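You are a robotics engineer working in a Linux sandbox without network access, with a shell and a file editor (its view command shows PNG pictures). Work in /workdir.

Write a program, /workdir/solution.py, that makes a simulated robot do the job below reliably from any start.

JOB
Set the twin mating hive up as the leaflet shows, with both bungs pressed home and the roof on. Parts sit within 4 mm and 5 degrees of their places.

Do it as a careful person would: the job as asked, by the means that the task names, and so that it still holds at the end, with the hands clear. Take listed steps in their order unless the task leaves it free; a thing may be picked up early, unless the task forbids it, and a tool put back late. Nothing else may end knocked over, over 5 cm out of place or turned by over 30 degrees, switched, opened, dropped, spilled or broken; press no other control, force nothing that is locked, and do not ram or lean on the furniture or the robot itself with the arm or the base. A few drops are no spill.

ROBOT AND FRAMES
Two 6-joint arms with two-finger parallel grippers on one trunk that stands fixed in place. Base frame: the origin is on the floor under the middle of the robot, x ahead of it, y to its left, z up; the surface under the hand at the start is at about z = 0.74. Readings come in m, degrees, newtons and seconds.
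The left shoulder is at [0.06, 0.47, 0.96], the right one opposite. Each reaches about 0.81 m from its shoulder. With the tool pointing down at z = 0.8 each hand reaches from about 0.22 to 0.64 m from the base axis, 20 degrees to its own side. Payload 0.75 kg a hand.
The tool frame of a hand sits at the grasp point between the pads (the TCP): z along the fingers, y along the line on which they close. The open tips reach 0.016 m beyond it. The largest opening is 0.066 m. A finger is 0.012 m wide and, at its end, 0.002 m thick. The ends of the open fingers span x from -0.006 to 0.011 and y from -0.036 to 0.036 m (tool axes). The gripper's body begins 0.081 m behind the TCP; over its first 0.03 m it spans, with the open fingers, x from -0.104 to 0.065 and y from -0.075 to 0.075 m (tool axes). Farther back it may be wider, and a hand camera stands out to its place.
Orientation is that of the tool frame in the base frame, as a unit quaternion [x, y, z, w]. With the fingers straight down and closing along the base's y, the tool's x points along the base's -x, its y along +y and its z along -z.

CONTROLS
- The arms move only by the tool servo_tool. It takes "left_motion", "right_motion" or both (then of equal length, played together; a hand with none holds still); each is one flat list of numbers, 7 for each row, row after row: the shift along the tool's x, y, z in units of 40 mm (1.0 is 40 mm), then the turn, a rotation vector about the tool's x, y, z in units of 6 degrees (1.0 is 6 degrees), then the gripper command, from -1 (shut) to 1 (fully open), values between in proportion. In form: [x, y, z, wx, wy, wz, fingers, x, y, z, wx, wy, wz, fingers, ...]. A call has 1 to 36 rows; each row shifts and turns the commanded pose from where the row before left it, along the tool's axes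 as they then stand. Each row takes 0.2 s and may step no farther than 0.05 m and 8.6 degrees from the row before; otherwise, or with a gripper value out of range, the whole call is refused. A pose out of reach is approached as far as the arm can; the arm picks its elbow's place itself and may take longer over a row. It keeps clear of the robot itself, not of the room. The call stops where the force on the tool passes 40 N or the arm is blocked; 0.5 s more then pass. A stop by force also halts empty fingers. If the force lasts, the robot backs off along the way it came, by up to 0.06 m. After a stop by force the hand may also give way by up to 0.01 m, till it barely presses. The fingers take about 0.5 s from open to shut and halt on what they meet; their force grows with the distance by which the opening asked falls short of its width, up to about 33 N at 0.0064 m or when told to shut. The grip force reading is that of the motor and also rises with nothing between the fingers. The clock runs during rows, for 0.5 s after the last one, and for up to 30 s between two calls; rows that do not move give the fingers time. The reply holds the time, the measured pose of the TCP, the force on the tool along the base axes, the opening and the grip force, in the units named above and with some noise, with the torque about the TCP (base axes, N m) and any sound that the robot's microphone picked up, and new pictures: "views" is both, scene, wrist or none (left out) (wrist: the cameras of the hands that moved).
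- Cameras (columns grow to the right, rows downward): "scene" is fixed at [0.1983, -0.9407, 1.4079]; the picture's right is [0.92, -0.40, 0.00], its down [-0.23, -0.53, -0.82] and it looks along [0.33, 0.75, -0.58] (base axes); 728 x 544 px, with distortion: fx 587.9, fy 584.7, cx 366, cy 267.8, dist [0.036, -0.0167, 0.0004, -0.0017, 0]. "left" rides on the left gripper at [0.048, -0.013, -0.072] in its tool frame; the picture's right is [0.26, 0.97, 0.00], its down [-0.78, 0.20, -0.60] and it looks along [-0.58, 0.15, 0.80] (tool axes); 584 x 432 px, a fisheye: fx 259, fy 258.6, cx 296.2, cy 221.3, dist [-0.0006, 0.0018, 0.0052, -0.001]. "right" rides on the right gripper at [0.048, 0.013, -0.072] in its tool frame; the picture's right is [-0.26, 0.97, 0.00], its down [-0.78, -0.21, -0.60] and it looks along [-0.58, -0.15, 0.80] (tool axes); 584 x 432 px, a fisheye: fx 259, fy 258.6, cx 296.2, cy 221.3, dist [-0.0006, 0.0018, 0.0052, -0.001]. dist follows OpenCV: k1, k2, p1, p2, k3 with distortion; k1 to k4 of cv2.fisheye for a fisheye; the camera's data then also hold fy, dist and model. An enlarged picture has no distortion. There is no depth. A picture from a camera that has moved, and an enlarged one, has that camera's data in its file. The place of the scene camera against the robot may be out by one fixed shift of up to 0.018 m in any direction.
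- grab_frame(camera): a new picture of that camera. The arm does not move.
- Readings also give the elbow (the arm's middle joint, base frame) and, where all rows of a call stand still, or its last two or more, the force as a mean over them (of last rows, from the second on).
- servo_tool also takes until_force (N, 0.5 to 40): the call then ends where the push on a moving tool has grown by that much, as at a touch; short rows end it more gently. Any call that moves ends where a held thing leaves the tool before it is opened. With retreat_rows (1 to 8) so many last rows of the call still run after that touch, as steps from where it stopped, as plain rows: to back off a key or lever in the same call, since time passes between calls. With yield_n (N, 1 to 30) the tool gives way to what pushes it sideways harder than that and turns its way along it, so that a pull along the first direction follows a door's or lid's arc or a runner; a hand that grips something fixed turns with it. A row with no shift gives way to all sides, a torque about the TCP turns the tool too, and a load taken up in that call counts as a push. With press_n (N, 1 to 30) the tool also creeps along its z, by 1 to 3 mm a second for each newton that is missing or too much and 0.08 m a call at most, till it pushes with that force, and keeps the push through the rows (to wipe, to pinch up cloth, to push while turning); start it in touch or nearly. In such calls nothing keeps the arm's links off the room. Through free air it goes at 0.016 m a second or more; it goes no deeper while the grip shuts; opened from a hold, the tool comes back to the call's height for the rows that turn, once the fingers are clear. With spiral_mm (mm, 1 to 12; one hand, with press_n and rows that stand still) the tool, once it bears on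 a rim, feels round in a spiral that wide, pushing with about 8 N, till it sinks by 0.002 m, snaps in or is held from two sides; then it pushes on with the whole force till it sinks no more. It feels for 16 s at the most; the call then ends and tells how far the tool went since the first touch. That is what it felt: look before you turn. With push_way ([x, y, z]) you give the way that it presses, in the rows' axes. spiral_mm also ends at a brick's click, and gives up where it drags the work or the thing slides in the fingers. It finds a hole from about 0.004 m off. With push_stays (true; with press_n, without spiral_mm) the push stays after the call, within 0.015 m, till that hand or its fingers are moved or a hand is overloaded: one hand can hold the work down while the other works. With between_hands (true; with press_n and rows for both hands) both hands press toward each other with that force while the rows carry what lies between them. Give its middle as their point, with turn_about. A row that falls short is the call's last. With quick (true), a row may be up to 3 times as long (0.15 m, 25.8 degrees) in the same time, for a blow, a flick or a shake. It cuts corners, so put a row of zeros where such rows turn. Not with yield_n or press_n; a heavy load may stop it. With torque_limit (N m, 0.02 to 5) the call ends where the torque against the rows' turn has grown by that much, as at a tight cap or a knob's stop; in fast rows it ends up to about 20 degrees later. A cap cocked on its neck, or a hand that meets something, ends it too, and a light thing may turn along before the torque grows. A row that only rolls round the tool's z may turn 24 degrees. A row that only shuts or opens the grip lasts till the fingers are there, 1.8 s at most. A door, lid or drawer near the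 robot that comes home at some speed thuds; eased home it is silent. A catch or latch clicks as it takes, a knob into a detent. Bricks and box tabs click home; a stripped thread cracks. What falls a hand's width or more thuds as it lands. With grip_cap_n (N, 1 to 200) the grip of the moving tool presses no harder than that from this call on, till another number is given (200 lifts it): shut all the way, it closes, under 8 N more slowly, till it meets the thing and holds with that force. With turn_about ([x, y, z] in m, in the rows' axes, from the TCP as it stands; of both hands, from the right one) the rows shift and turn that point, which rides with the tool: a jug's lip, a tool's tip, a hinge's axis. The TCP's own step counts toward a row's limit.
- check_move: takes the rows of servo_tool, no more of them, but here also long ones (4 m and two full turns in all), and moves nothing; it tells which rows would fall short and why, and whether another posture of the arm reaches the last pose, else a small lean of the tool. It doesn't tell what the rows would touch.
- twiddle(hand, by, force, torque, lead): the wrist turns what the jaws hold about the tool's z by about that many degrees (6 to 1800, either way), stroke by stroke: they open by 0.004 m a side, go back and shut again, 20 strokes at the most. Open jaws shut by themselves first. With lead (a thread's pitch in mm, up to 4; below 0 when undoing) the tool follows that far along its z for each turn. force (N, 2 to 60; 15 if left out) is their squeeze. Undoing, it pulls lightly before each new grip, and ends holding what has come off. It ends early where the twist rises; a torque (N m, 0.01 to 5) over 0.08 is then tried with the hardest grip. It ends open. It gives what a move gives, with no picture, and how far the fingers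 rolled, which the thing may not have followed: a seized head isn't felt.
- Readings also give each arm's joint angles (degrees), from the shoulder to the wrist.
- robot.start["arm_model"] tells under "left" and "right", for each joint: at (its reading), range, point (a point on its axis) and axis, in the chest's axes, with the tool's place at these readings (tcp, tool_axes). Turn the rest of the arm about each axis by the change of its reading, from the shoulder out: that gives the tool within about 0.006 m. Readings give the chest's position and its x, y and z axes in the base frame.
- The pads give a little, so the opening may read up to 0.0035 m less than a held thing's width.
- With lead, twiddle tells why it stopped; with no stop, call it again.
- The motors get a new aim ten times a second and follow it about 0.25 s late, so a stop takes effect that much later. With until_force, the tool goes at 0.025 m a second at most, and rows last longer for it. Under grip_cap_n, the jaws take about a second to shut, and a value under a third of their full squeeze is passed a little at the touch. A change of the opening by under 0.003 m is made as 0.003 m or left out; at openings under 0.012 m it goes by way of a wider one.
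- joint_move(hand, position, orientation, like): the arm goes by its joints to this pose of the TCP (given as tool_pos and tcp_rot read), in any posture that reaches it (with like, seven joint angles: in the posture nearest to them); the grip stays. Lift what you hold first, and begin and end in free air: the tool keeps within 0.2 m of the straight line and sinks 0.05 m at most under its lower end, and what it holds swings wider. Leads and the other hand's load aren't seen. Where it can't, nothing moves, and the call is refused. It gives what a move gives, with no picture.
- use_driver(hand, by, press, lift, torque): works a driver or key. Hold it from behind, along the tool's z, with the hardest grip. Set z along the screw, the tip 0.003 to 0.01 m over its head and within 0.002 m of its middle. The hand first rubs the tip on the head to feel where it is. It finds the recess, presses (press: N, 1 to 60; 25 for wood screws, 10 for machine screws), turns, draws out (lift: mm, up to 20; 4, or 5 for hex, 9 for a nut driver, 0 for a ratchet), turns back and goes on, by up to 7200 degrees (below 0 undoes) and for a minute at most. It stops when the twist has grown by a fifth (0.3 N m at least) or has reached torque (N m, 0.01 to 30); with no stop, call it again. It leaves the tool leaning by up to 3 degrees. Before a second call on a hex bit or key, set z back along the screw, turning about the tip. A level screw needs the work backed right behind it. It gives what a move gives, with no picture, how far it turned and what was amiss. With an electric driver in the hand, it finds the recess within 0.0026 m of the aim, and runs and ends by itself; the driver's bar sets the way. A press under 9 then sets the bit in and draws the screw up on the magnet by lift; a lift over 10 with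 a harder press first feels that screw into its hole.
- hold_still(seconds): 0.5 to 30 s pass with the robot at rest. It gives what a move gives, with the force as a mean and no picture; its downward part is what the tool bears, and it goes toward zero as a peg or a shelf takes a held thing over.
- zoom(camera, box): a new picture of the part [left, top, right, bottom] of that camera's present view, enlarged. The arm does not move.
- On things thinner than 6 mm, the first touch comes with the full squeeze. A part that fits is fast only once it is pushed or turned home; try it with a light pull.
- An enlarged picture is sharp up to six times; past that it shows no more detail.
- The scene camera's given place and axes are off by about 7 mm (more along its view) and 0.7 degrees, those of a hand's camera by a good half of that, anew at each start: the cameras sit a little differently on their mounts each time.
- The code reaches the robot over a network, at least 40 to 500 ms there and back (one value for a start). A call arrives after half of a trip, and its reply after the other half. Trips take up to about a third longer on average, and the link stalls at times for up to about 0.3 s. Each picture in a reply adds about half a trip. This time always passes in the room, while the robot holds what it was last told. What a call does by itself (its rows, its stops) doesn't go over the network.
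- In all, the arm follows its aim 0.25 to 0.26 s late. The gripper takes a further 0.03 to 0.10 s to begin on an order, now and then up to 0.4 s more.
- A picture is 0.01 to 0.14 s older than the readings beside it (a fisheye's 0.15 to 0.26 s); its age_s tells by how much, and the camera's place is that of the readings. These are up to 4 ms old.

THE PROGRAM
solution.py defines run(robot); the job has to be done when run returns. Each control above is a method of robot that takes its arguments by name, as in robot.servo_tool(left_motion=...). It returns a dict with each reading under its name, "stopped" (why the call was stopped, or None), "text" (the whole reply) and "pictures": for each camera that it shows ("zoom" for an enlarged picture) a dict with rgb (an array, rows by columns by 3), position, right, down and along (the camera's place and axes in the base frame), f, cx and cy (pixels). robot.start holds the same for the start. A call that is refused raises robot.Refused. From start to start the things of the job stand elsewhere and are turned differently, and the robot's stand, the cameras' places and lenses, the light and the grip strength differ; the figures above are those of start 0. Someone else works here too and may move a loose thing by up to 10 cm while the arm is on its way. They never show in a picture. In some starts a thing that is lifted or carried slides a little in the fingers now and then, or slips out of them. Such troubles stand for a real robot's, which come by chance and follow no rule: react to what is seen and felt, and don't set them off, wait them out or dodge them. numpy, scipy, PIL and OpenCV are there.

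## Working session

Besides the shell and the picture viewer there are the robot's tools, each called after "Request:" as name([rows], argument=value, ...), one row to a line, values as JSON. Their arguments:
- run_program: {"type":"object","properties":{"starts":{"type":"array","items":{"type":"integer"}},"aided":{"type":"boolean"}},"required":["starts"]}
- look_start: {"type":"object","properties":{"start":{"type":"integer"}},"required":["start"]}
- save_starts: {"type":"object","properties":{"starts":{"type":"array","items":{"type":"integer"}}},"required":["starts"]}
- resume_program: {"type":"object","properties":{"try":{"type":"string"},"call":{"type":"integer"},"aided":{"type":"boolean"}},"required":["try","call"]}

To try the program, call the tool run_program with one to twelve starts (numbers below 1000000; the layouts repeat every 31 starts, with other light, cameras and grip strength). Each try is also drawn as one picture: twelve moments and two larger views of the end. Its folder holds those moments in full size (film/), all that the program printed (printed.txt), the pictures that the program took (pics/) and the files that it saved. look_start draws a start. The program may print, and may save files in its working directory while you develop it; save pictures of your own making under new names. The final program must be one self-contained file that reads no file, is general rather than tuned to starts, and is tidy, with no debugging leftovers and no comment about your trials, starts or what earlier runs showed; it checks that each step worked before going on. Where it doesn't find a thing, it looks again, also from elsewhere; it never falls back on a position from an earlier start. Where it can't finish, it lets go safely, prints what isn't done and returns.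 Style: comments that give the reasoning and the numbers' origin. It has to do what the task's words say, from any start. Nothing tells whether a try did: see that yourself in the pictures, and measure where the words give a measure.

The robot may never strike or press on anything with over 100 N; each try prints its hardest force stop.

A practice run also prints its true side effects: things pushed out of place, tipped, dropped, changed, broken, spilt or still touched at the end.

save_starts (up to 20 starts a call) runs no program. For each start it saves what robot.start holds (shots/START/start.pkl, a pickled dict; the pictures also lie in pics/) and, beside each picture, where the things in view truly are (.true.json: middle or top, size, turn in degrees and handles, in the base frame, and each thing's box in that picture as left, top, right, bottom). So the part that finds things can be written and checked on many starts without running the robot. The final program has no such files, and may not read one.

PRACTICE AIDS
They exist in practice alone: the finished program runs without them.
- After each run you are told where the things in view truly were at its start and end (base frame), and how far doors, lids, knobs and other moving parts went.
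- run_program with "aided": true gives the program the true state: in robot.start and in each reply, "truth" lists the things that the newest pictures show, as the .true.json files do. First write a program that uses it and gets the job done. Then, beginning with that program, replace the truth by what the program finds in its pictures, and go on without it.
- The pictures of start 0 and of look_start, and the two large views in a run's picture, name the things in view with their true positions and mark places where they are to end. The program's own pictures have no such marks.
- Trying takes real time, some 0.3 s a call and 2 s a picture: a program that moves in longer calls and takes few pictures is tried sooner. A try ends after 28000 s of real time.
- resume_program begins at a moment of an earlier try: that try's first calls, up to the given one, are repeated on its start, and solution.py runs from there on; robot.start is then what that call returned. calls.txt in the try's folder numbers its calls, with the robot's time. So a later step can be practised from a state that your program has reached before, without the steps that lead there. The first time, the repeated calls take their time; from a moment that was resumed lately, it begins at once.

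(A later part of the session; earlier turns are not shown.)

```bash
cd /workdir; cat src/85_fitting.py src/90_job.py
```

```text
# ---------------------------------------------------------------------------------------------
# Setting the parts into the hive.
# ---------------------------------------------------------------------------------------------

# A part goes through one or two narrows on its way down.  For each: the height over its seat at
# which it would first touch, the height by which it is through, the level of the edge that has to
# enter, and how exactly that is lined up (mm).
NARROWS = {
    "divider": [(105, 85, 0, 0.8)],
    "feeder": [(86, 60, 0, 2.5), (13, 0, 73, 1)],
    "frame": [(96, 70, 0, 2.5), (13, 0, 83, 1)],
    "slide": [(32, 0, 0, 0.8)],
    "cover": [(4.5, 0, 0, 1)],
    "bung": [(6, 0, 0, 0.8)],
    "roof": [(21, 0, 0, 1.2)],
}

Seat = collections.namedtuple("Seat", "base local")


class Fitter(Handler):
    def seat_pose(self, seat):
        return self.pose(seat.base) @ seat.local

    def free_seats(self, kind):
        seats = [Seat("hive", M) for M in SEATS[kind]]
        if kind == "bung":
            # A bung follows its cover's hole: its 6 mm stem goes into a board whose top is at 10 mm.
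            seats = [Seat(name, shift(z=4 * MM)) for name in self.seated if kind_of(name) == "cover"]
        taken = [self.seat_pose(seat)[:3, 3] for name, seat in self.seated.items() if kind_of(name) == kind]
        return [seat for seat in seats if all(np.linalg.norm(self.seat_pose(seat)[:3, 3] - place) > 0.01 for place in taken)]

    def setting_costs(self, hand, kind, tools, widths, names, loose=()):
        """For each hold the cost of its best free seat, and that seat."""
        # Any turn of a bung is as good as another: its holds cover them all, a single hold needs them all.
        turns = likenesses(kind)[:1 if kind == "bung" and len(tools) > 1 else None]
        seats = [Seat(base, local @ turned) for base, local in self.free_seats(kind) for turned in turns]
        # Beside a frame there is little room for the fingers; it may drop the last bit.
        raised = shift(z=3 * MM * (kind in ("frame", "feeder")))
        costs = np.array([self.rate(hand, raised @ self.seat_pose(seat) @ tools, widths + 0.003, HOVER[kind], names, loose)
                          for seat in seats])
        return costs.min(0), [seats[index] for index in costs.argmin(0)]

    def values(self, kind, loose=()):
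        """For each hand and hold: what it still costs to get a part into a seat; and the best such setting."""
        grips, values, settings = self.grips[kind], {}, []
        names = [name for name in self.around() if kind_of(name) != kind or name in self.seated]
        tools, widths = grips.tools[grips.fit], grips.widths[grips.fit]
        for hand in HANDS:
            values[hand] = np.full(len(grips.tools), np.inf)
            costs, seats = self.setting_costs(hand, kind, tools, widths, names, loose)
            values[hand][grips.fit], best = costs, np.argmin(costs)
            settings.append((costs[best], self.seat_pose(seats[best]) @ tools[best], widths[best] + 0.003))
        if kind == "bung":
            values = {hand: np.resize(value.reshape(len(likenesses(kind)), -1).min(0), len(value)) for hand, value in values.items()}
        for _ in range(2):
            values = {hand: np.minimum(values[hand], (grips.passing_costs + values[OTHER_HAND[hand]] + grips.costs).min(1))
                      for hand in HANDS}
        return values, min(settings, key=lambda setting: setting[0])

    def regrasp_cost(self, kind, values):
        """What it costs to go on from a hold by putting the part down on the bench first."""
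        grips = self.grips[kind]
        costs = [(value + grips.costs)[grips.off_bench(lying(self.shapes[kind], turn(0, tilt * DEG)))].min()
                 for tilt in RESTS.get(kind, ()) for value in values.values()]
        return REGRASP + min(costs, default=np.inf)

    def fetch(self, kind):
        """Takes a part of a kind, or something that is in its way."""
        values, (cost, *_) = self.values(kind)
        if not np.isfinite(cost):
            cost, tool, opening = self.values(kind, self.loose())[1]
            blockers = self.in_the_way(tool, opening, self.loose())
            if not np.isfinite(cost) or not blockers:
                raise Trouble(f"no hand can reach the place of a {kind}")
            return self.pick_up_any(blockers)
        values = {hand: np.minimum(value, self.regrasp_cost(kind, values)) for hand, value in values.items()}
        names = [name for name in self.unseated() if kind_of(name) == kind]
        # One that lies amiss in the hive comes first.
        amiss = [name for name in names if ground_gap(self.footprint(name), self.footprint("hive")) < -0.01]
        plans = [self.plan_taking(name, values, self.loose(name)) for name in amiss or names]
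        self.pick_up(min(plans, key=lambda plan: plan.cost))

    def deliver(self, hand):
        """Sets a held part in its seat, or else brings it into a better hold."""
        arm = self.arms[hand]
        kind, held = kind_of(arm.load), inverse(self.nodes[arm.load].local)
        (cost,), (seat,) = self.setting_costs(hand, kind, held[None], arm.width, self.around())
        if cost > 8:
            values = self.values(kind)[0]
            passing, regrasp = self.passing_costs(hand, values), self.regrasp_cost(kind, values)
            if passing.min() < min(cost - 3, regrasp):
                return self.pass_on(hand, passing)
            if regrasp < cost or not np.isfinite(cost):
                return self.put_down(hand, values)
        self.set_in(hand, arm.load, seat)

    def off_seat(self, name, seat):
        """A part's shift and turn off a seat; a bung may be turned any way about its axis."""
        M = self.relative(name, seat.base)[0]
        turned = Rotation.from_matrix(M[:3, :3] @ seat.local[:3, :3].T).as_rotvec()
        return M[:3, 3] - seat.local[:3, 3], turned * [1, 1, kind_of(name) != "bung"]

    def watch(self, hand, name, seat, scene=True):
        """Looks at a held part and its seat together, through the hand's camera and the scene's."""
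        bases = sorted({"hive", seat.base}, reverse=True)
        self.inspect(hand, name, *bases)
        if scene:
            self.look("scene", [*bases, name], self.corners(name))

    def aim(self, name, seat, height):
        return shift(z=height) @ self.seat_pose(seat) @ inverse(self.nodes[name].local)

    def line_up(self, hand, name, seat, height, point, within):
        """Moves and looks in turn until a look finds nothing more to correct."""
        for attempt in range(4):
            self.settle(hand, self.aim(name, seat, height), within, point=point)
            self.watch(hand, name, seat, scene=not attempt and within < 2 * MM)
            if self.settle(hand, self.aim(name, seat, height), 1.4 * within, point=point, tries=0, height=7 * MM):
                return

    def lower(self, hand, name, seat, touch, through, point):
        """Lowers a part through a narrows, lightly pushing and, if it catches, swaying it."""
        def height():
            return self.off_seat(name, seat)[0][2]

        self.glide(hand, self.aim(name, seat, max(touch - 3 * MM, 2 * MM)), CREEP, point)
        if through:
            self.glide(hand, self.aim(name, seat, max(through, height() - 0.012)), CREEP, point)
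        else:
            self.press(hand, 3, rows=4 + int(height() / (3 * MM)))
        goal = touch - 7 * MM if through else min(5 * MM, touch / 2)
        for reach in (2, 3.5):
            if height() > goal:
                angles = np.linspace(0, 4 * np.pi, 17)[1:, None]
                circle = np.c_[np.cos(angles), np.sin(angles), 0 * angles] * reach * MM * np.minimum(angles / np.pi, 1)
                self.press(hand, 2, sway=np.vstack([circle, np.zeros(3)]))
        return height() < goal

    def set_in(self, hand, name, seat):
        kind, self.heard = kind_of(name), ""
        self.rest(OTHER_HAND[hand])
        self.travel(hand, self.aim(name, seat, HOVER[kind]))
        self.watch(hand, name, seat, scene=False)
        for touch, through, level, within in NARROWS[kind]:
            point = apply(self.nodes[name].local, level * MM * UP)
            for _ in range(3):
                self.line_up(hand, name, seat, touch * MM + LINE_UP, point, within * MM)
                if self.lower(hand, name, seat, touch * MM, through * MM, point):
                    break
            else:
                raise Trouble(f"the {name} does not go in")
        if kind == "divider":
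            self.glide(hand, self.aim(name, seat, 0.012), CREEP)
            self.press(hand, 4, rows=8)
        self.watch(hand, name, seat)
        self.let_go(hand, seat.base)
        if kind == "bung":
            self.press_home(hand, name)
        self.check_seat(name, seat, (hand, "scene"))

    def press_home(self, hand, name):
        """Pushes on the middle of a bung with shut fingers, as upright as the arm can hold them, until it snaps."""
        self.inspect(hand, name)
        tools = leaning(self.rng, 3000) @ pose(p=-FINGERTIP)
        tools[:, :3, 3] += apply(self.pose(name), self.nodes[name].shape.high * UP)
        cost = self.rate(hand, tools, 0, 0.02, self.around(name)) + 10 * (1 + tools[:, 2, 2]) + gap(self.pose(hand), tools)[1]
        tool = inverse(self.pose(name)) @ tools[np.argmin(cost)]
        for _ in range(3):
            self.touch_down(hand, name, tool, 30)
            self.rise(hand, 0.03)
            if "snap" in self.heard:
                break
        self.set_opening(hand, 0.05)

    def check_seat(self, name, seat, cameras):
        """Sets the guess that a part has gone home against the guess that it is still where it was left."""
        node = self.nodes[name]
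        pictures = [self.shoot(camera, self.corners(name) if camera == "scene" else None) for camera in cameras]
        for picture in pictures:
            self.track(picture, "hive")
        guesses, scores = [(seat.local, spread(0.8, 0.7)), (node.local, spread(3, 3))], []
        for M, cov in guesses:
            self.add(name, seat.base, M, cov, node.shape)
            matches = [self.match(picture, name) for picture in pictures]
            scores.append(np.mean([match.score if match.count >= 25 else NO_EDGE for match in matches]))
        self.add(name, seat.base, *guesses[int(scores[1] > scores[0] + 0.1)], node.shape)
        self.nodes[name].play = FREE_PLAY
        seen = [self.track(picture, name) for picture in pictures]
        off, turned = self.off_seat(name, seat)
        self.seated.pop(name, None)
        if not any(seen):
            self.lose(name)
            raise Trouble(f"the {name} does not show in its place")
        # The job allows 4 mm and 5 degrees; the rest is left for the error of seeing.
        if np.linalg.norm(off) > 3.5 * MM or abs(off[2]) > 2.2 * MM or np.linalg.norm(turned) > 4 * DEG:
            raise Trouble(f"the {name} does not sit right")
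        self.seated[name] = seat


# ---------------------------------------------------------------------------------------------
# The job.  Each step is chosen afresh from what is believed, so after any trouble the program
# only has to get its hands clear and its belief right again.
# ---------------------------------------------------------------------------------------------

PATIENCE = 30           # steps without a part more in its seat


class Builder(Siter):
    def __init__(self, robot):
        super().__init__(robot)
        self.sited, self.sought = False, set()

    def next_kind(self):
        return next((kind for kind in SEATS if self.free_seats(kind)), None)

    def step(self):
        """Does the next thing that is to be done; False once there is none."""
        holder = next((hand for hand in HANDS if self.arms[hand].load), None)
        needed = [name for name in self.missing if name not in (*ROUGH, "slide stand")]
        if needed and not (holder and "hive" in self.things):
            self.seek(needed)
            if any(name in self.missing for name in needed):
                raise Trouble(f"the {next(name for name in needed if name in self.missing)} is nowhere to be seen")
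        elif holder and self.sited and kind_of(self.arms[holder].load) == self.next_kind():
            self.deliver(holder)
        elif holder:
            self.put_down(holder)
        elif self.next_kind():
            self.keep_clear = []
            self.review("scene", [name for name in self.unseated() if name not in FIXTURES])
            if any(name not in (*ROUGH, "slide stand") for name in self.missing):
                return True
            if self.sited:
                self.fetch(self.next_kind())
            else:
                self.sited = not self.move_hive()
        else:
            return False
        return True

    def refit(self, hand):
        """Finds a thing again that has turned or slid between the fingers."""
        name = self.arms[hand].load
        node, picture, about = self.nodes[name], self.shoot(hand), pose(p=PINCH)
        held, guesses = node.local, []
        for angle in sorted(np.arange(-100, 101, 20) * DEG, key=abs):
            node.local = about @ pose(turn(1, angle)) @ inverse(about) @ held
            match = self.match(picture, name, 6 * node.play)
            if match.count >= 25 and match.support > SURE:
                guesses.append((match.score - 0.2 * abs(angle), match))
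        node.local = held
        if guesses:
            match = max(guesses, key=lambda guess: guess[0])[1]
            node.local = self.nodes[f"{hand} camera"].local @ match.seen
            self.loosen(name, 4 * node.play)
            self.absorb(name, match)
        return bool(guesses)

    def recover(self):
        """Gets the hands clear of everything, and finds out what they still hold."""
        self.note(self.robot.hold_still(seconds=0.6))
        for hand, arm in sorted(self.arms.items(), key=lambda item: item[1].load is not None):
            with contextlib.suppress(Trouble):
                if arm.load and not self.holds(hand):
                    name, arm.load = arm.load, None
                    self.attach(name, None)
                    self.lose(name)
                if arm.load == "hive":
                    self.let_go(hand, leeway=0.016)
                elif arm.load:
                    known = self.look(hand, [arm.load])[arm.load] is not False or self.refit(hand)
                    self.rise(hand, self.lift_for(arm.load))
                    if not known:
                        self.put_down_blind(hand)
                elif abs(arm.angles - arm.resting).max() > 12 * DEG:
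                    self.withdraw(hand, max(arm.opening + 0.01, FULL_OPENING * (arm.fingers + 1) / 2))

    def work(self):
        """Goes on step by step until the job is done or stops getting on; returns what was last amiss."""
        best, idle, amiss = 0, 0, None
        while idle < PATIENCE:
            try:
                if not self.step():
                    return None
            except (Trouble, self.robot.Refused) as trouble:
                amiss, idle = str(trouble), idle + 2
                self.recover()
            best, idle = max(best, len(self.seated)), 0 if len(self.seated) > best else idle + 1
        return amiss or "the work did not get on"

    def finish(self):
        """Leaves nothing in the hands and the hands clear."""
        for hand in HANDS:
            with contextlib.suppress(Trouble, self.robot.Refused):
                if self.arms[hand].load:
                    self.put_down(hand)
                self.rest(hand)


def run(robot):
    builder = Builder(robot)
    builder.survey()
    amiss = builder.work()
    builder.finish()
    if amiss:
        left = [kind for kind, seats in SEATS.items() if sum(kind_of(name) == kind for name in builder.seated) < len(seats)]
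        print(f"Not done: {amiss}.  Still to be set: {', '.join(left)}.")
```

```bash
cd /workdir; cat src/60_world.py src/64_looking.py
```

```text
# ---------------------------------------------------------------------------------------------
# The world as the program knows it: the robot's readings, the belief, and looking at things.
# ---------------------------------------------------------------------------------------------

# A hand truly lies off its reading by the joints' zero errors, a shift of the arm's foot, a shift
# of the fingers and some sag.  These constants are learnt while looking; here are their spreads.
ARM_CONSTANTS = np.r_[np.array([1.3, 0.8, 1.0, 2.5, 1.3, 1.5]) * DEG, [3.5 * MM] * 3, [0.4 * DEG] * 3,
                      [1.5 * MM] * 3, [0.7 * DEG] * 3]
ARM_REST = spread(0.9, 0.25)        # what the constants leave unexplained; it changes with the posture
READING_NOISE = spread(0.15, 0.06)
BENCH_GRID = np.stack(np.meshgrid(np.arange(0.15, 1.05, 0.01), np.arange(-0.9, 0.85, 0.01), TABLE_Z, indexing="ij"), -1)[:, :, 0]


def arm_error(angles, hand):
    """How the arm's constants move the tool, in its own axes."""
    J, frames = jacobian(angles, hand), links(angles, hand)
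    # Gravity bends the elbow and the wrist as the lever of the hand's weight about each of them.
    levers = [np.cross(frames[6][:3, 3] - frames[j][:3, 3], -UP) @ frames[j][:3, JOINT_AXES[j]] / length
              for j, length in ((2, 0.5), (3, 0.2), (4, 0.2))]
    return np.hstack([J, adjoint(inverse(frames[6]) @ pose(p=shoulder(hand))), np.eye(6)[:, :3], J[:, 2:5] * levers])


def camera_pose(data):
    axes = np.array([data["right"], data["down"], data["along"]]).T
    return pose(Rotation.from_matrix(axes).as_matrix(), data["position"])


def kind_of(name):
    return name.rstrip(" 0123456789")


class Arm:
    """One arm's latest readings."""

    def __init__(self, hand, reply):
        self.hand = hand
        self.note(reply)

    def note(self, reply):
        self.read = pose(Rotation.from_quat(reply[f"{self.hand}_tcp_rot"]).as_matrix(), reply[f"{self.hand}_tool_pos"])
        self.angles = solve(self.read, self.hand)
        self.opening = reply[f"{self.hand}_grip_width"]
        self.force = np.array(reply[f"{self.hand}_wrist_force"])


class World(Belief):
    def __init__(self, robot):
        super().__init__()
        self.robot, self.rng = robot, np.random.default_rng(0)
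        self.shapes, self.robot_shapes = make_shapes(), make_robot_shapes()
        self.things, self.bench_seen, self.heard = [], np.zeros(BENCH_GRID.shape[:2], bool), ""
        self.bench = {camera: np.array([4.7, 0.31, 0.27]) for camera in robot.start["pictures"]}
        self.lenses = {camera: (data["f"], np.array([data["cx"], data["cy"]]), np.array(data["rgb"].shape[1::-1]))
                       for camera, data in robot.start["pictures"].items()}
        # The cameras' spreads are those that the robot's description gives.
        self.add("scene camera", None, camera_pose(robot.start["pictures"]["scene"]), spread([9, 9, 12], 0.6))
        self.arms = {hand: Arm(hand, robot.start) for hand in HANDS}
        for hand, arm in self.arms.items():
            self.add(f"{hand} constants", None, np.zeros(len(ARM_CONSTANTS)), np.diag(ARM_CONSTANTS ** 2))
            self.add(hand, None, arm.read, np.zeros((6, 6)))
            self.follow(hand, arm.read, arm.angles, 0)
            mount = inverse(arm.read) @ camera_pose(robot.start["pictures"][hand])
            self.add(f"{hand} camera", hand, mount, spread([2.8, 2.8, 3.8], 0.3))
            self.set_fingers(hand)

    def follow(self, hand, read_before, angles_before, kept):
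        """Moves a hand's node to its new reading; only the share `kept` of its unexplained error stays."""
        arm, node, constants = self.arms[hand], self.nodes[hand], self.nodes[f"{hand} constants"]
        change = arm_error(arm.angles, hand) - kept * arm_error(angles_before, hand)
        node.local = arm.read @ motion(kept * difference(read_before, node.local) + change @ constants.local)
        H = np.zeros((6, len(self.cov)))
        H[:, node.index], H[:, constants.index] = kept * np.eye(6), change
        self.carry(hand, H)
        self.loosen(hand, (1 - kept ** 2) * ARM_REST + READING_NOISE)

    def set_fingers(self, hand):
        for side in (-1, 1):
            self.add(f"{hand} finger {side + 1}", hand, shift(y=side * self.arms[hand].opening / 2),
                     spread([0.1, 0.2, 0.1], 0.1), self.robot_shapes[side])

    def note(self, reply):
        """Takes in the readings of a reply."""
        self.heard += str(reply.get("heard", ""))
        for hand, arm in self.arms.items():
            read, angles = arm.read, arm.angles
            arm.note(reply)
            if not np.array_equal(read, arm.read):
                self.follow(hand, read, angles, np.exp(-np.linalg.norm(arm.angles - angles) / (50 * DEG)))
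            self.set_fingers(hand)

    def reading_for(self, hand, tool):
        """What the hand has to read for it to truly lie at a pose."""
        arm, constants = self.arms[hand], self.nodes[f"{hand} constants"].local
        error = difference(arm.read, self.pose(hand))
        angles = solve(tool @ inverse(motion(error)), hand)
        error += (arm_error(angles, hand) - arm_error(arm.angles, hand)) @ constants
        return tool @ inverse(motion(error))

    def bodies(self, without=None):
        """Everything that can hide something in a picture."""
        found = [(node.shape, self.pose(name)) for name, node in self.nodes.items() if node.shape and name != without]
        for hand, arm in self.arms.items():
            frames = links(arm.angles, hand)
            found += [(self.robot_shapes["palm"], self.pose(hand)), (self.robot_shapes["forearm"], frames[3]),
                      (self.robot_shapes["upper arm"], frames[1])]
        return found

    def bench_span(self, *more):
        """The corners of the rectangle round all that was seen of the bench."""
        spots = np.vstack([BENCH_GRID[self.bench_seen][:, :2], *more])
        return np.array([spots.min(0), spots.max(0)])

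    def corners(self, *names):
        return np.vstack([apply(self.pose(name), self.nodes[name].shape.corners) for name in names])

    def middle(self, name):
        return apply(self.pose(name), self.nodes[name].shape.centre)

    def footprint(self, name):
        return footprint(apply(self.pose(name), self.nodes[name].shape.hull))

    def shoot(self, camera, points=None, margin=0.015):
        """An enlarged picture that holds these points, or the whole view."""
        f, middle, size = self.lenses[camera]
        low, high = (np.zeros(2), size) if camera == "scene" else (middle - 0.72 * f, middle + 0.72 * f)
        if points is not None:
            seen = apply(inverse(self.pose(f"{camera} camera")), points)
            off_axis = np.linalg.norm(seen[:, :2], axis=1, keepdims=True)
            angle = np.arctan2(off_axis, seen[:, 2:])
            # The scene camera is nearly a pinhole; a fisheye's radius grows with the angle itself.
            pixels = middle + f * unit(seen[:, :2]) * (np.tan(np.minimum(angle, 1.3)) if camera == "scene"
                                                       else np.minimum(angle, 0.75))
            room = f * margin / np.median(np.linalg.norm(seen, axis=1))
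            low, high = pixels.min(0) - room, pixels.max(0) + room
            half = np.minimum(np.maximum((high - low) / 2, size / 12), size / 2)     # sharp up to six times
            centre = np.clip((low + high) / 2, half, size - half)
            low, high = centre - half, centre + half
        box = [int(value) for value in np.rint(np.r_[low, high])]
        picture = Picture(self.robot.zoom(camera=camera, box=box)["pictures"]["zoom"], camera)
        self.bench[camera] = bench_tint(picture, self.bench[camera])
        return picture

    def match(self, picture, name, extra=0):
        seen, H = self.relative(name, f"{picture.camera} camera")
        return Match(picture, self.nodes[name].shape, seen, H @ self.cov @ H.T + extra,
                     self.pose(f"{picture.camera} camera"), self.bodies(name), self.rng)

    def absorb(self, name, match, roughness=0):
        """A match is never better than a quarter of a pixel, nor than the shapes themselves."""
        seen, H = self.relative(name, f"{match.picture.camera} camera")
        blur = np.hypot(0.1 * MM, 0.25 * np.median(match.outline.pixel_size))
        surprise = difference(seen, match.measured[0]) + match.measured[1]
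        noise = match.noise + spread(blur / MM, 0.1) + roughness
        # Its distance comes from its size in the picture, so a small thing far away is unsure in depth.
        noise[:3, :3] += np.outer(*[inverse(seen)[:3, 3] * 0.15 * MM / match.shape.radius] * 2)
        # A measurement far off all expectation is more likely a little wrong than the belief is.
        oddness = surprise @ np.linalg.solve(H @ self.cov @ H.T + noise, surprise)
        self.update(H, surprise, noise * max(1, oddness / 15) ** 2)


# ---------------------------------------------------------------------------------------------
# Looking: keeping track of the known things, and finding the missing ones.
# ---------------------------------------------------------------------------------------------

# Large things come first, so that they explain their pixels and hide what lies behind them.
INVENTORY = ("roof", "hive", "full rack", "cover 1", "cover 2", "leaflet", "flask", "feeder 1", "feeder 2",
             "standing divider", "slide stand", "slide 1", "slide 2", "bung 1", "bung 2")
ROUGH = ("leaflet", "flask")                    # mere obstacles, with shapes true to some millimetres only
FIXTURES = ROUGH + ("rack", "divider stand", "slide stand")
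# The share of edge points that show: over 0.45 where a thing is, under 0.35 at chance likenesses.
SURE, DOUBTFUL = 0.42, 0.25
LEVEL_PLAY, FREE_PLAY = spread([4, 4, 0], [0, 0, 3]), spread(3, 3)
SURE_FRONT = 60         # the landing board's whole length, seen twice


class Looker(World):
    def __init__(self, robot):
        super().__init__(robot)
        # For each thing not in sight: where it was last, and how high over the bench it may lie tumbled.
        self.missing = dict.fromkeys(INVENTORY, (None, 0.0))
        self.seated, self.front_odds = {}, 0

    def put(self, name, M, cov, play):
        """play: how the thing may have moved between two looks."""
        self.add(name, None, M, cov, self.shapes[kind_of(name)])
        self.nodes[name].play = play
        self.things.append(name)
        self.missing.pop(name, None)

    def forget(self, name):
        self.things.remove(name)
        self.nodes[name].shape = None

    def lose(self, name):
        """A thing is not where it was believed to be: it was moved, or it fell, maybe onto something."""
        tops = [self.corners(other)[:, 2].max() - TABLE_Z for other in self.things
                if other not in (name, *ROUGH) and ground_gap(self.footprint(name), self.footprint(other)) < 0.02]
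        self.missing[name] = self.middle(name), max([0.02, *tops]) * (name != "hive")
        self.seated.pop(name, None)
        self.forget(name)

    def level(self, name):
        """A thing that stands upright has its foot in the bench's plane."""
        M, H = self.relative(name, None)
        flat = standing(M[0, 3], M[1, 3], TABLE_Z, yaw_of(M))
        self.update(H[2:5], difference(M, flat)[2:5], spread(0.3, 0.1)[2:5, 2:5])
        self.nodes[name].play = LEVEL_PLAY

    def enter(self, name, match, tumbled):
        """Takes a thing that was found into the belief."""
        M = match.found
        if tumbled:
            self.put(name, M, spread(50, 20), FREE_PLAY)
        else:
            self.put(name, standing(M[0, 3], M[1, 3], TABLE_Z, yaw_of(M)), spread([50, 50, 0.3], [0.1, 0.1, 20]), LEVEL_PLAY)
        self.absorb(name, match, spread(8, 1.5) * (name in ROUGH))
        for number, (kind, place) in enumerate(GROUPS.get(name, ())):
            part = f"frame {number}" if kind == "frame" else kind
            self.put(part, np.eye(4), spread([1.5, 1, 0.3], [0.5, 0.3, 0.7]) * bool(number), FREE_PLAY if number else LEVEL_PLAY)
            self.nodes[part].parent, self.nodes[part].local = name, pose(p=np.array(place) * MM)
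            self.attach(part, None)
        if name in GROUPS:
            self.forget(name)
        if kind_of(name) in RESTS:
            self.bench_seen |= ground_gap(footprint(BENCH_GRID[:, :, None]), self.footprint(name)) < 0.01
        if name == "hive":
            self.front_odds = 0
            self.weigh_front(match.picture)

    def discover(self, camera):
        """Looks for the missing things in a camera's whole view."""
        whole = Search(self, self.shoot(camera))
        self.see_fingers(whole.picture)
        whole.map_bench()
        for name, (_, height) in list(self.missing.items()):
            for tumbled in (max(height, 0.02),) if kind_of(name) == "slide" else sorted({0.0, height}):
                if name in self.missing:
                    self.pick_out(whole, name, tumbled)

    def pick_out(self, whole, name, tumbled):
        """Tests the best guesses for a thing, each in an enlarged picture."""
        kind, shape, tried = kind_of(name), self.shapes[kind_of(name)], []
        # A slide may also stand in either slot of its stand.
        hints = [self.pose("slide stand") @ turned @ seat(x, 0, 8, -90) for x in (-28.8, 31.7) for turned in (np.eye(4), HALF_TURN)
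                 if kind == "slide" and "slide stand" in self.things]
        for guess in whole.find(kind, tumbled, hints):
            middle = apply(guess.found, shape.centre)
            if (guess.support < DOUBTFUL or guess.filled < 0.4 or len(tried) == 3
                    or any(np.linalg.norm(middle - other) < shape.radius / 2 for other in tried)):
                continue
            tried.append(middle)
            close = self.shoot(whole.picture.camera, apply(guess.found, shape.corners), 0.02)
            matches = Search(self, close).find(kind, tumbled, [guess.found, *hints])
            if matches and matches[0].filled > 0.55 and matches[0].support > (DOUBTFUL if name in ROUGH else SURE):
                self.enter(name, matches[0], tumbled)
                return

    def see_fingers(self, picture):
        """The fingers' outlines tell how the camera sits on its hand."""
        for name in (f"{picture.camera} finger 0", f"{picture.camera} finger 2"):
            if name in self.nodes:
                match = self.match(picture, name)
                if match.count >= 30 and match.support > 0.6:
                    self.absorb(name, match, spread(0.2, 0.3))

    def track(self, picture, name):
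        """True if the thing shows near its believed pose, False if it is gone, None if the picture cannot tell."""
        play = self.nodes[name].play
        match = self.match(picture, name)
        if match.count < 25:
            return None
        # The worse the match, the farther afield a better one is sought.
        moved = 0
        for enough, scale in ((0.85, 1), (0.55, 12)):
            if match.support < enough:
                other = self.match(picture, name, scale * play)
                if other.count > 0.7 * match.count and other.score > match.score + 0.25:
                    match, moved = other, scale
        filled = match.fill(COLOURS[kind_of(name)], self.bench[picture.camera])
        if match.support < SURE or filled < 0.4:
            return False if match.count > 60 and (match.support < DOUBTFUL or filled < 0.4) else None
        self.loosen(name, 4 * moved * play)
        self.absorb(name, match)
        return True

    def weigh_front(self, picture):
        """The landing board tells the hive's front from its back: it shows green where the bench would show."""
        node, view = self.nodes["hive"], self.pose(f"{picture.camera} camera")
        for side in (-1, 1):
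            spots = apply(inverse(view) @ self.pose("hive"), np.linspace((-125, side * 87, 4), (125, side * 87, 4), 30) * MM)
            pixels = picture.project(spots)
            shown = picture.inside(pixels) & (trace(self.bodies(), view, picture.rays(pixels))[0] > spots[:, 2] - 0.015)
            labels = paint_labels(picture.colours(pixels[None]), self.bench[picture.camera])[0, shown]
            self.front_odds -= side * (np.sum(labels == GREEN) - np.sum(labels == BENCH))
        if self.front_odds < 0:
            H = np.zeros((6, len(self.cov)))
            H[:, node.index] = adjoint(HALF_TURN)
            self.front_odds, node.local = -self.front_odds, node.local @ HALF_TURN
            self.carry("hive", H)

    def look(self, camera, names, points=None):
        """One picture of some points, or of the whole view; tells for each thing what track does."""
        picture = self.shoot(camera, points)
        self.see_fingers(picture)
        seen = {name: self.track(picture, name) for name in names}
        if seen.get("hive") and self.front_odds < SURE_FRONT:
            self.weigh_front(picture)
        return seen
```

```bash
cd /workdir; cat src/88_siting.py src/40_belief.py
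```

```text
# ---------------------------------------------------------------------------------------------
# Siting the hive.  Where it stands, the arms may not reach all its seats, above all when its front
# faces away.  It is too heavy for one hand to lift, so it is drawn over the bench by a wall.
# ---------------------------------------------------------------------------------------------

SITE_STEP, SITE_TURN = 0.015, 7.5 * DEG
BERTH = 0.012           # the moving hive keeps this far from other things
MOVING, CLEARING = 40, 10       # the costs of moving the hive at all, and of each thing put aside for that


class Siter(Fitter):
    def fixed(self):
        return [name for name in self.around("hive") if name not in self.loose()]

    def taking_costs(self, hand, name, names):
        grips = self.grips[kind_of(name)]
        return grips.costs + self.rate(hand, self.pose(name) @ grips.tools, grips.widths + 0.01, self.lift_for(name), names)

    def entry_costs(self, kind):
        """For each hand and hold: about what it costs to get a part of a kind into it."""
        grips, name = self.grips[kind], next(name for name in self.things if kind_of(name) == kind)
        costs = {hand: self.taking_costs(hand, name, []) for hand in HANDS}
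        if kind in RESTS:
            costs = {hand: np.minimum(cost, REGRASP + grips.costs) for hand, cost in costs.items()}
        for _ in range(2):
            costs = {hand: np.minimum(costs[hand], (grips.passing_costs + costs[OTHER_HAND[hand]]).min(1) + grips.costs)
                     for hand in HANDS}
        return costs

    def building_costs(self, sites):
        """About what it costs to fill all seats, for each of a stack of the hive's poses."""
        total, hive = np.zeros(len(sites)), [(self.shapes["hive"], lying(self.shapes["hive"], np.eye(3)))]
        for kind, seats in SEATS.items():
            grips, entry = self.grips[kind], self.entry_costs(kind)
            usable = grips.fit & grips.off_bench(lying(self.shapes[kind], np.eye(3)))
            for seat in seats:
                tools = (seat @ likenesses(kind)[:2 - (kind == "bung"), None] @ grips.tools[usable]).reshape(-1, 4, 4)
                free = clearance(hive[0][1] @ shift(z=3 * MM) @ tools, grips.probes, hive) > 0
                best = np.full(len(sites), np.inf)
                for hand in HANDS:
                    entries = np.resize(entry[hand][usable], len(tools))
                    holds = np.flatnonzero(free & np.isfinite(entries))
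                    holds = holds[::1 + len(holds) // 90]
                    open_sites = np.flatnonzero(np.isfinite(total))
                    poses = sites[open_sites, None] @ tools[holds]
                    # An arm near the end of its reach is coarse, and the hive may yet shift a little.
                    cost = strain(solve(poses, hand))
                    near = np.isfinite(cost)
                    cost[near] = np.maximum(cost[near], strain(solve(shift(z=HOVER[kind]) @ poses[near], hand)))
                    cost = np.where(cost < 2.1, 2 * cost + entries[holds], np.inf)
                    if kind == "slide":
                        near = np.isfinite(cost)
                        cost[near] += np.where(clearance(poses[near], grips.probes[::3], self.solids(self.fixed())) > 0.01, 0, np.inf)
                    best[open_sites] = np.minimum(best[open_sites], cost.min(1, initial=np.inf))
                total += best
        return total

    def access_gaps(self, name, prints):
        """For footprints of the hive: the room that they leave for a hand that takes a thing or, failing that, touches it."""
        grips = self.grips[kind_of(name)]
        tools = np.vstack([self.pose(name) @ grips.tools[self.taking_costs(hand, name, self.fixed()) < 8] for hand in HANDS])
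        if not len(tools):
            tools = pose(p=self.middle(name) + 0.01 * UP) @ leaning(self.rng, 5000) @ pose(p=-FINGERTIP)
            tools = np.vstack([tools[self.rate(hand, tools, 0, 0.02, self.fixed()) < 8] for hand in HANDS])
        hands = apply(tools[::1 + len(tools) // 20], grips.probes[:, :3])
        gaps = [ground_gap(prints, footprint(points[points[:, 2] < TABLE_Z + (RIM + 20) * MM])) for points in hands]
        return np.max(gaps, axis=0) if gaps else np.ones(len(prints))

    def plan_site(self):
        """The hive's poses on its way to the best site; for each loose thing in that way, how soon it is."""
        M, hull = self.pose("hive"), self.shapes["hive"].hull
        steps = np.stack(np.meshgrid(np.arange(-16, 7), np.arange(-16, 17), np.arange(48), indexing="ij"), -1)
        cells = np.arange(steps.size // 3).reshape(steps.shape[:3])
        start, steps = cells[16, 16, 0], steps.reshape(-1, 3)
        sites = standing(*(M[:2, 3] + SITE_STEP * steps[:, :2]).T, TABLE_Z, yaw_of(M) + SITE_TURN * steps[:, 2])
        prints = (footprint(hull @ np.swapaxes(sites[:48, :3, :3], 1, 2))[steps[:, 2]]
                  + sites[:, :3, 3].astype(np.float32) @ COMPASS.T)

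        def too_near(gaps):
            return gaps < min(BERTH, gaps[start] - MM)

        gaps = [self.bench_gap(prints)] + [ground_gap(prints, self.footprint(name)) for name in self.fixed()]
        barred = np.any([too_near(gap) for gap in gaps], axis=0) | (abs(steps[:, :2] - [-5, 0]) >= [11, 16]).any(1)
        tight = sum((np.maximum(2.5 * BERTH - gap, 0) / BERTH) ** 2 for gap in gaps) / 3
        loose = self.loose()
        covers = np.array([too_near(ground_gap(prints, self.footprint(name))) for name in loose])
        prices = np.array([CLEARING if np.isfinite(self.plan_taking(name, None, self.loose(name)).cost) else 15 * CLEARING
                           for name in loose])
        sources, targets, weights = [], [], []
        for move in itertools.product((-1, 0, 1), repeat=3):
            a, b = cells.ravel(), np.roll(cells, move, (0, 1, 2)).ravel()
            a, b = a[~barred[a] & ~barred[b]], b[~barred[a] & ~barred[b]]
            sources.append(a)
            targets.append(b)
            weights.append(0.3 * np.linalg.norm(move) + tight[b] + prices @ (covers[:, b] & ~covers[:, a]))
        graph = csr_matrix((np.concatenate(weights), (np.concatenate(sources), np.concatenate(targets))), (cells.size,) * 2)
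        distances, previous = dijkstra(graph, indices=start, return_predecessors=True)

        ends = np.flatnonzero(np.isfinite(distances) & (steps % 2 == 0).all(1))
        shuts_in = np.array([self.access_gaps(name, prints[ends]) < 0.005 for name in loose]) & ~covers[:, ends]
        costs = distances[ends] + MOVING * (ends != start) + self.building_costs(sites[ends]) + prices @ shuts_in
        if not np.isfinite(costs.min()):
            raise Trouble("there is no site at which the hive can be built")
        path = [ends[np.argmin(costs)]]
        while path[0] != start:
            path.insert(0, previous[path[0]])
        blockers = {name: np.argmax(covered) if covered.any() else len(path) for name, covered, shut
                    in zip(loose, covers[:, path], shuts_in[:, np.argmin(costs)]) if covered.any() or shut}
        return sites[path], blockers

    def move_hive(self):
        """Does the next thing to get the hive to a good site; False if it is there."""
        path, blockers = self.plan_site()
        if len(path) == 1:
            return False
        self.keep_clear = list(footprint(apply(path, self.shapes["hive"].hull)) + BERTH)
        plans = [plan for plan in map(self.plan_clearing, blockers) if np.isfinite(plan.cost)]
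        if plans:
            self.pick_up(min(plans, key=lambda plan: plan.cost))
        else:
            self.drag(path[:min(blockers.values(), default=len(path))])
        return True

    def drag(self, path):
        """Draws the hive along a path, as far as one hold will do."""
        grips, plans = self.grips["hive"], []
        for hand in HANDS:
            holds, angles = np.arange(len(grips.tools)), solve(path[0] @ grips.tools, hand)
            # Fingers that lean along the wall have a longer hold on it, to turn it by.
            worst = grips.costs + 2 * abs(grips.tools[:, 2, 2] + 0.75)
            for count, M in enumerate(path):
                cost = self.rate(hand, M @ grips.tools[holds], 0.03, 0, self.around("hive"))
                now = solve(M @ grips.tools[holds], hand)
                good = (cost < 6) & (abs(now - angles).max(1) < 35 * DEG)
                holds, angles, worst = holds[good], now[good], worst[good] + cost[good] / len(path)
                if not len(holds):
                    break
                plans.append((worst.min() - 1.5 * count, count, hand, holds[np.argmin(worst)]))
        _, count, hand, grip = min(plans, default=(0, 0, None, None))
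        if not count:
            raise Trouble("no hand can move the hive")
        self.rest(OTHER_HAND[hand])
        self.reach_for(hand, "hive", grips.tools[grip], grips.widths[grip])
        self.grip(hand, "hive", grip)
        self.haul(hand, path[1:count + 1])
        self.glide(hand, self.pose(hand), afresh=True)
        self.let_go(hand, leeway=0.016)
        self.inspect(hand, "hive")

    def haul(self, hand, path):
        """The hive trails the hand by some degrees, so the hand's camera corrects its lead as it goes."""
        node = self.nodes["hive"]
        for index, M in enumerate(path):
            for _ in range(3):
                self.glide(hand, M @ inverse(node.local), SLOW, node.local[:3, 3])
                if index % 2 == 0 or index == len(path) - 1:
                    self.loosen("hive", spread(1.5, 1.5))
                    self.check_load(hand)
                distance, angle = gap(self.pose("hive"), M)
                if distance < BERTH and angle < 6 * DEG:
                    break
            else:
                raise Trouble("the hive does not follow the hand")


# ---------------------------------------------------------------------------------------------
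# What is believed about the world: one Kalman filter over the cameras, the hands and the things.
# Every picture tells only where a thing lies as seen from a camera; the filter shares that out.
# ---------------------------------------------------------------------------------------------

def spread(shift_mm, turn_deg):
    """A covariance from standard deviations, each one number or one for each axis."""
    return np.diag(np.r_[np.ones(3) * shift_mm * MM, np.ones(3) * turn_deg * DEG] ** 2)


class Node:
    """A pose relative to a parent node or to the base, or else a plain list of constants."""

    def __init__(self, parent, local, index, shape):
        self.parent, self.local, self.index, self.shape = parent, local, index, shape

    def correct(self, step):
        self.local = self.local @ motion(step) if self.local.ndim == 2 else self.local + step


class Belief:
    def __init__(self):
        self.nodes, self.cov, self.imagined = {}, np.zeros((0, 0)), {}

    def add(self, name, parent, local, cov, shape=None):
        """Sets a node anew, forgetting all that tied it to the others."""
        if name in self.nodes:
            index = self.nodes[name].index
        else:
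            index, self.cov = slice(len(self.cov), len(self.cov) + len(cov)), np.pad(self.cov, (0, len(cov)))
        self.nodes[name] = Node(parent, local, index, shape)
        self.cov[index], self.cov[:, index] = 0, 0
        self.cov[index, index] = cov

    def pose(self, name):
        if name is None:
            return np.eye(4)
        node = self.nodes[name]
        return self.imagined[name] if name in self.imagined else self.pose(node.parent) @ node.local

    @contextlib.contextmanager
    def imagining(self, poses):
        """For planning: some nodes lie elsewhere for a while."""
        before, self.imagined = self.imagined, self.imagined | poses
        try:
            yield
        finally:
            self.imagined = before

    def slope(self, name):
        """How the filter's errors move a node, as a small motion in the base frame."""
        if name is None:
            return np.zeros((6, len(self.cov)))
        node = self.nodes[name]
        J = self.slope(node.parent)
        J[:, node.index] = adjoint(self.pose(name))
        return J

    def relative(self, name, frame):
        """A node's pose in another's frame, and how the filter's errors move it in its own axes."""
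        M = self.pose(name)
        return inverse(self.pose(frame)) @ M, adjoint(inverse(M)) @ (self.slope(name) - self.slope(frame))

    def doubt(self, name, frame):
        H = self.relative(name, frame)[1]
        return H @ self.cov @ H.T

    def update(self, H, surprise, noise):
        gain = np.linalg.solve(H @ self.cov @ H.T + noise, H @ self.cov).T
        rest = np.eye(len(self.cov)) - gain @ H
        self.cov = rest @ self.cov @ rest.T + gain @ noise @ gain.T
        step = gain @ surprise
        for node in self.nodes.values():
            node.correct(step[node.index])

    def loosen(self, name, cov):
        index = self.nodes[name].index
        self.cov[index, index] += cov

    def attach(self, name, parent):
        """Hands a node over to another parent without moving it."""
        node = self.nodes[name]
        node.local, H = self.relative(name, parent)
        node.parent = parent
        self.carry(name, H)

    def carry(self, name, H):
        """The node's error becomes H times the filter's errors."""
        change = np.eye(len(self.cov))
        change[self.nodes[name].index] = H
        self.cov = change @ self.cov @ change.T
```

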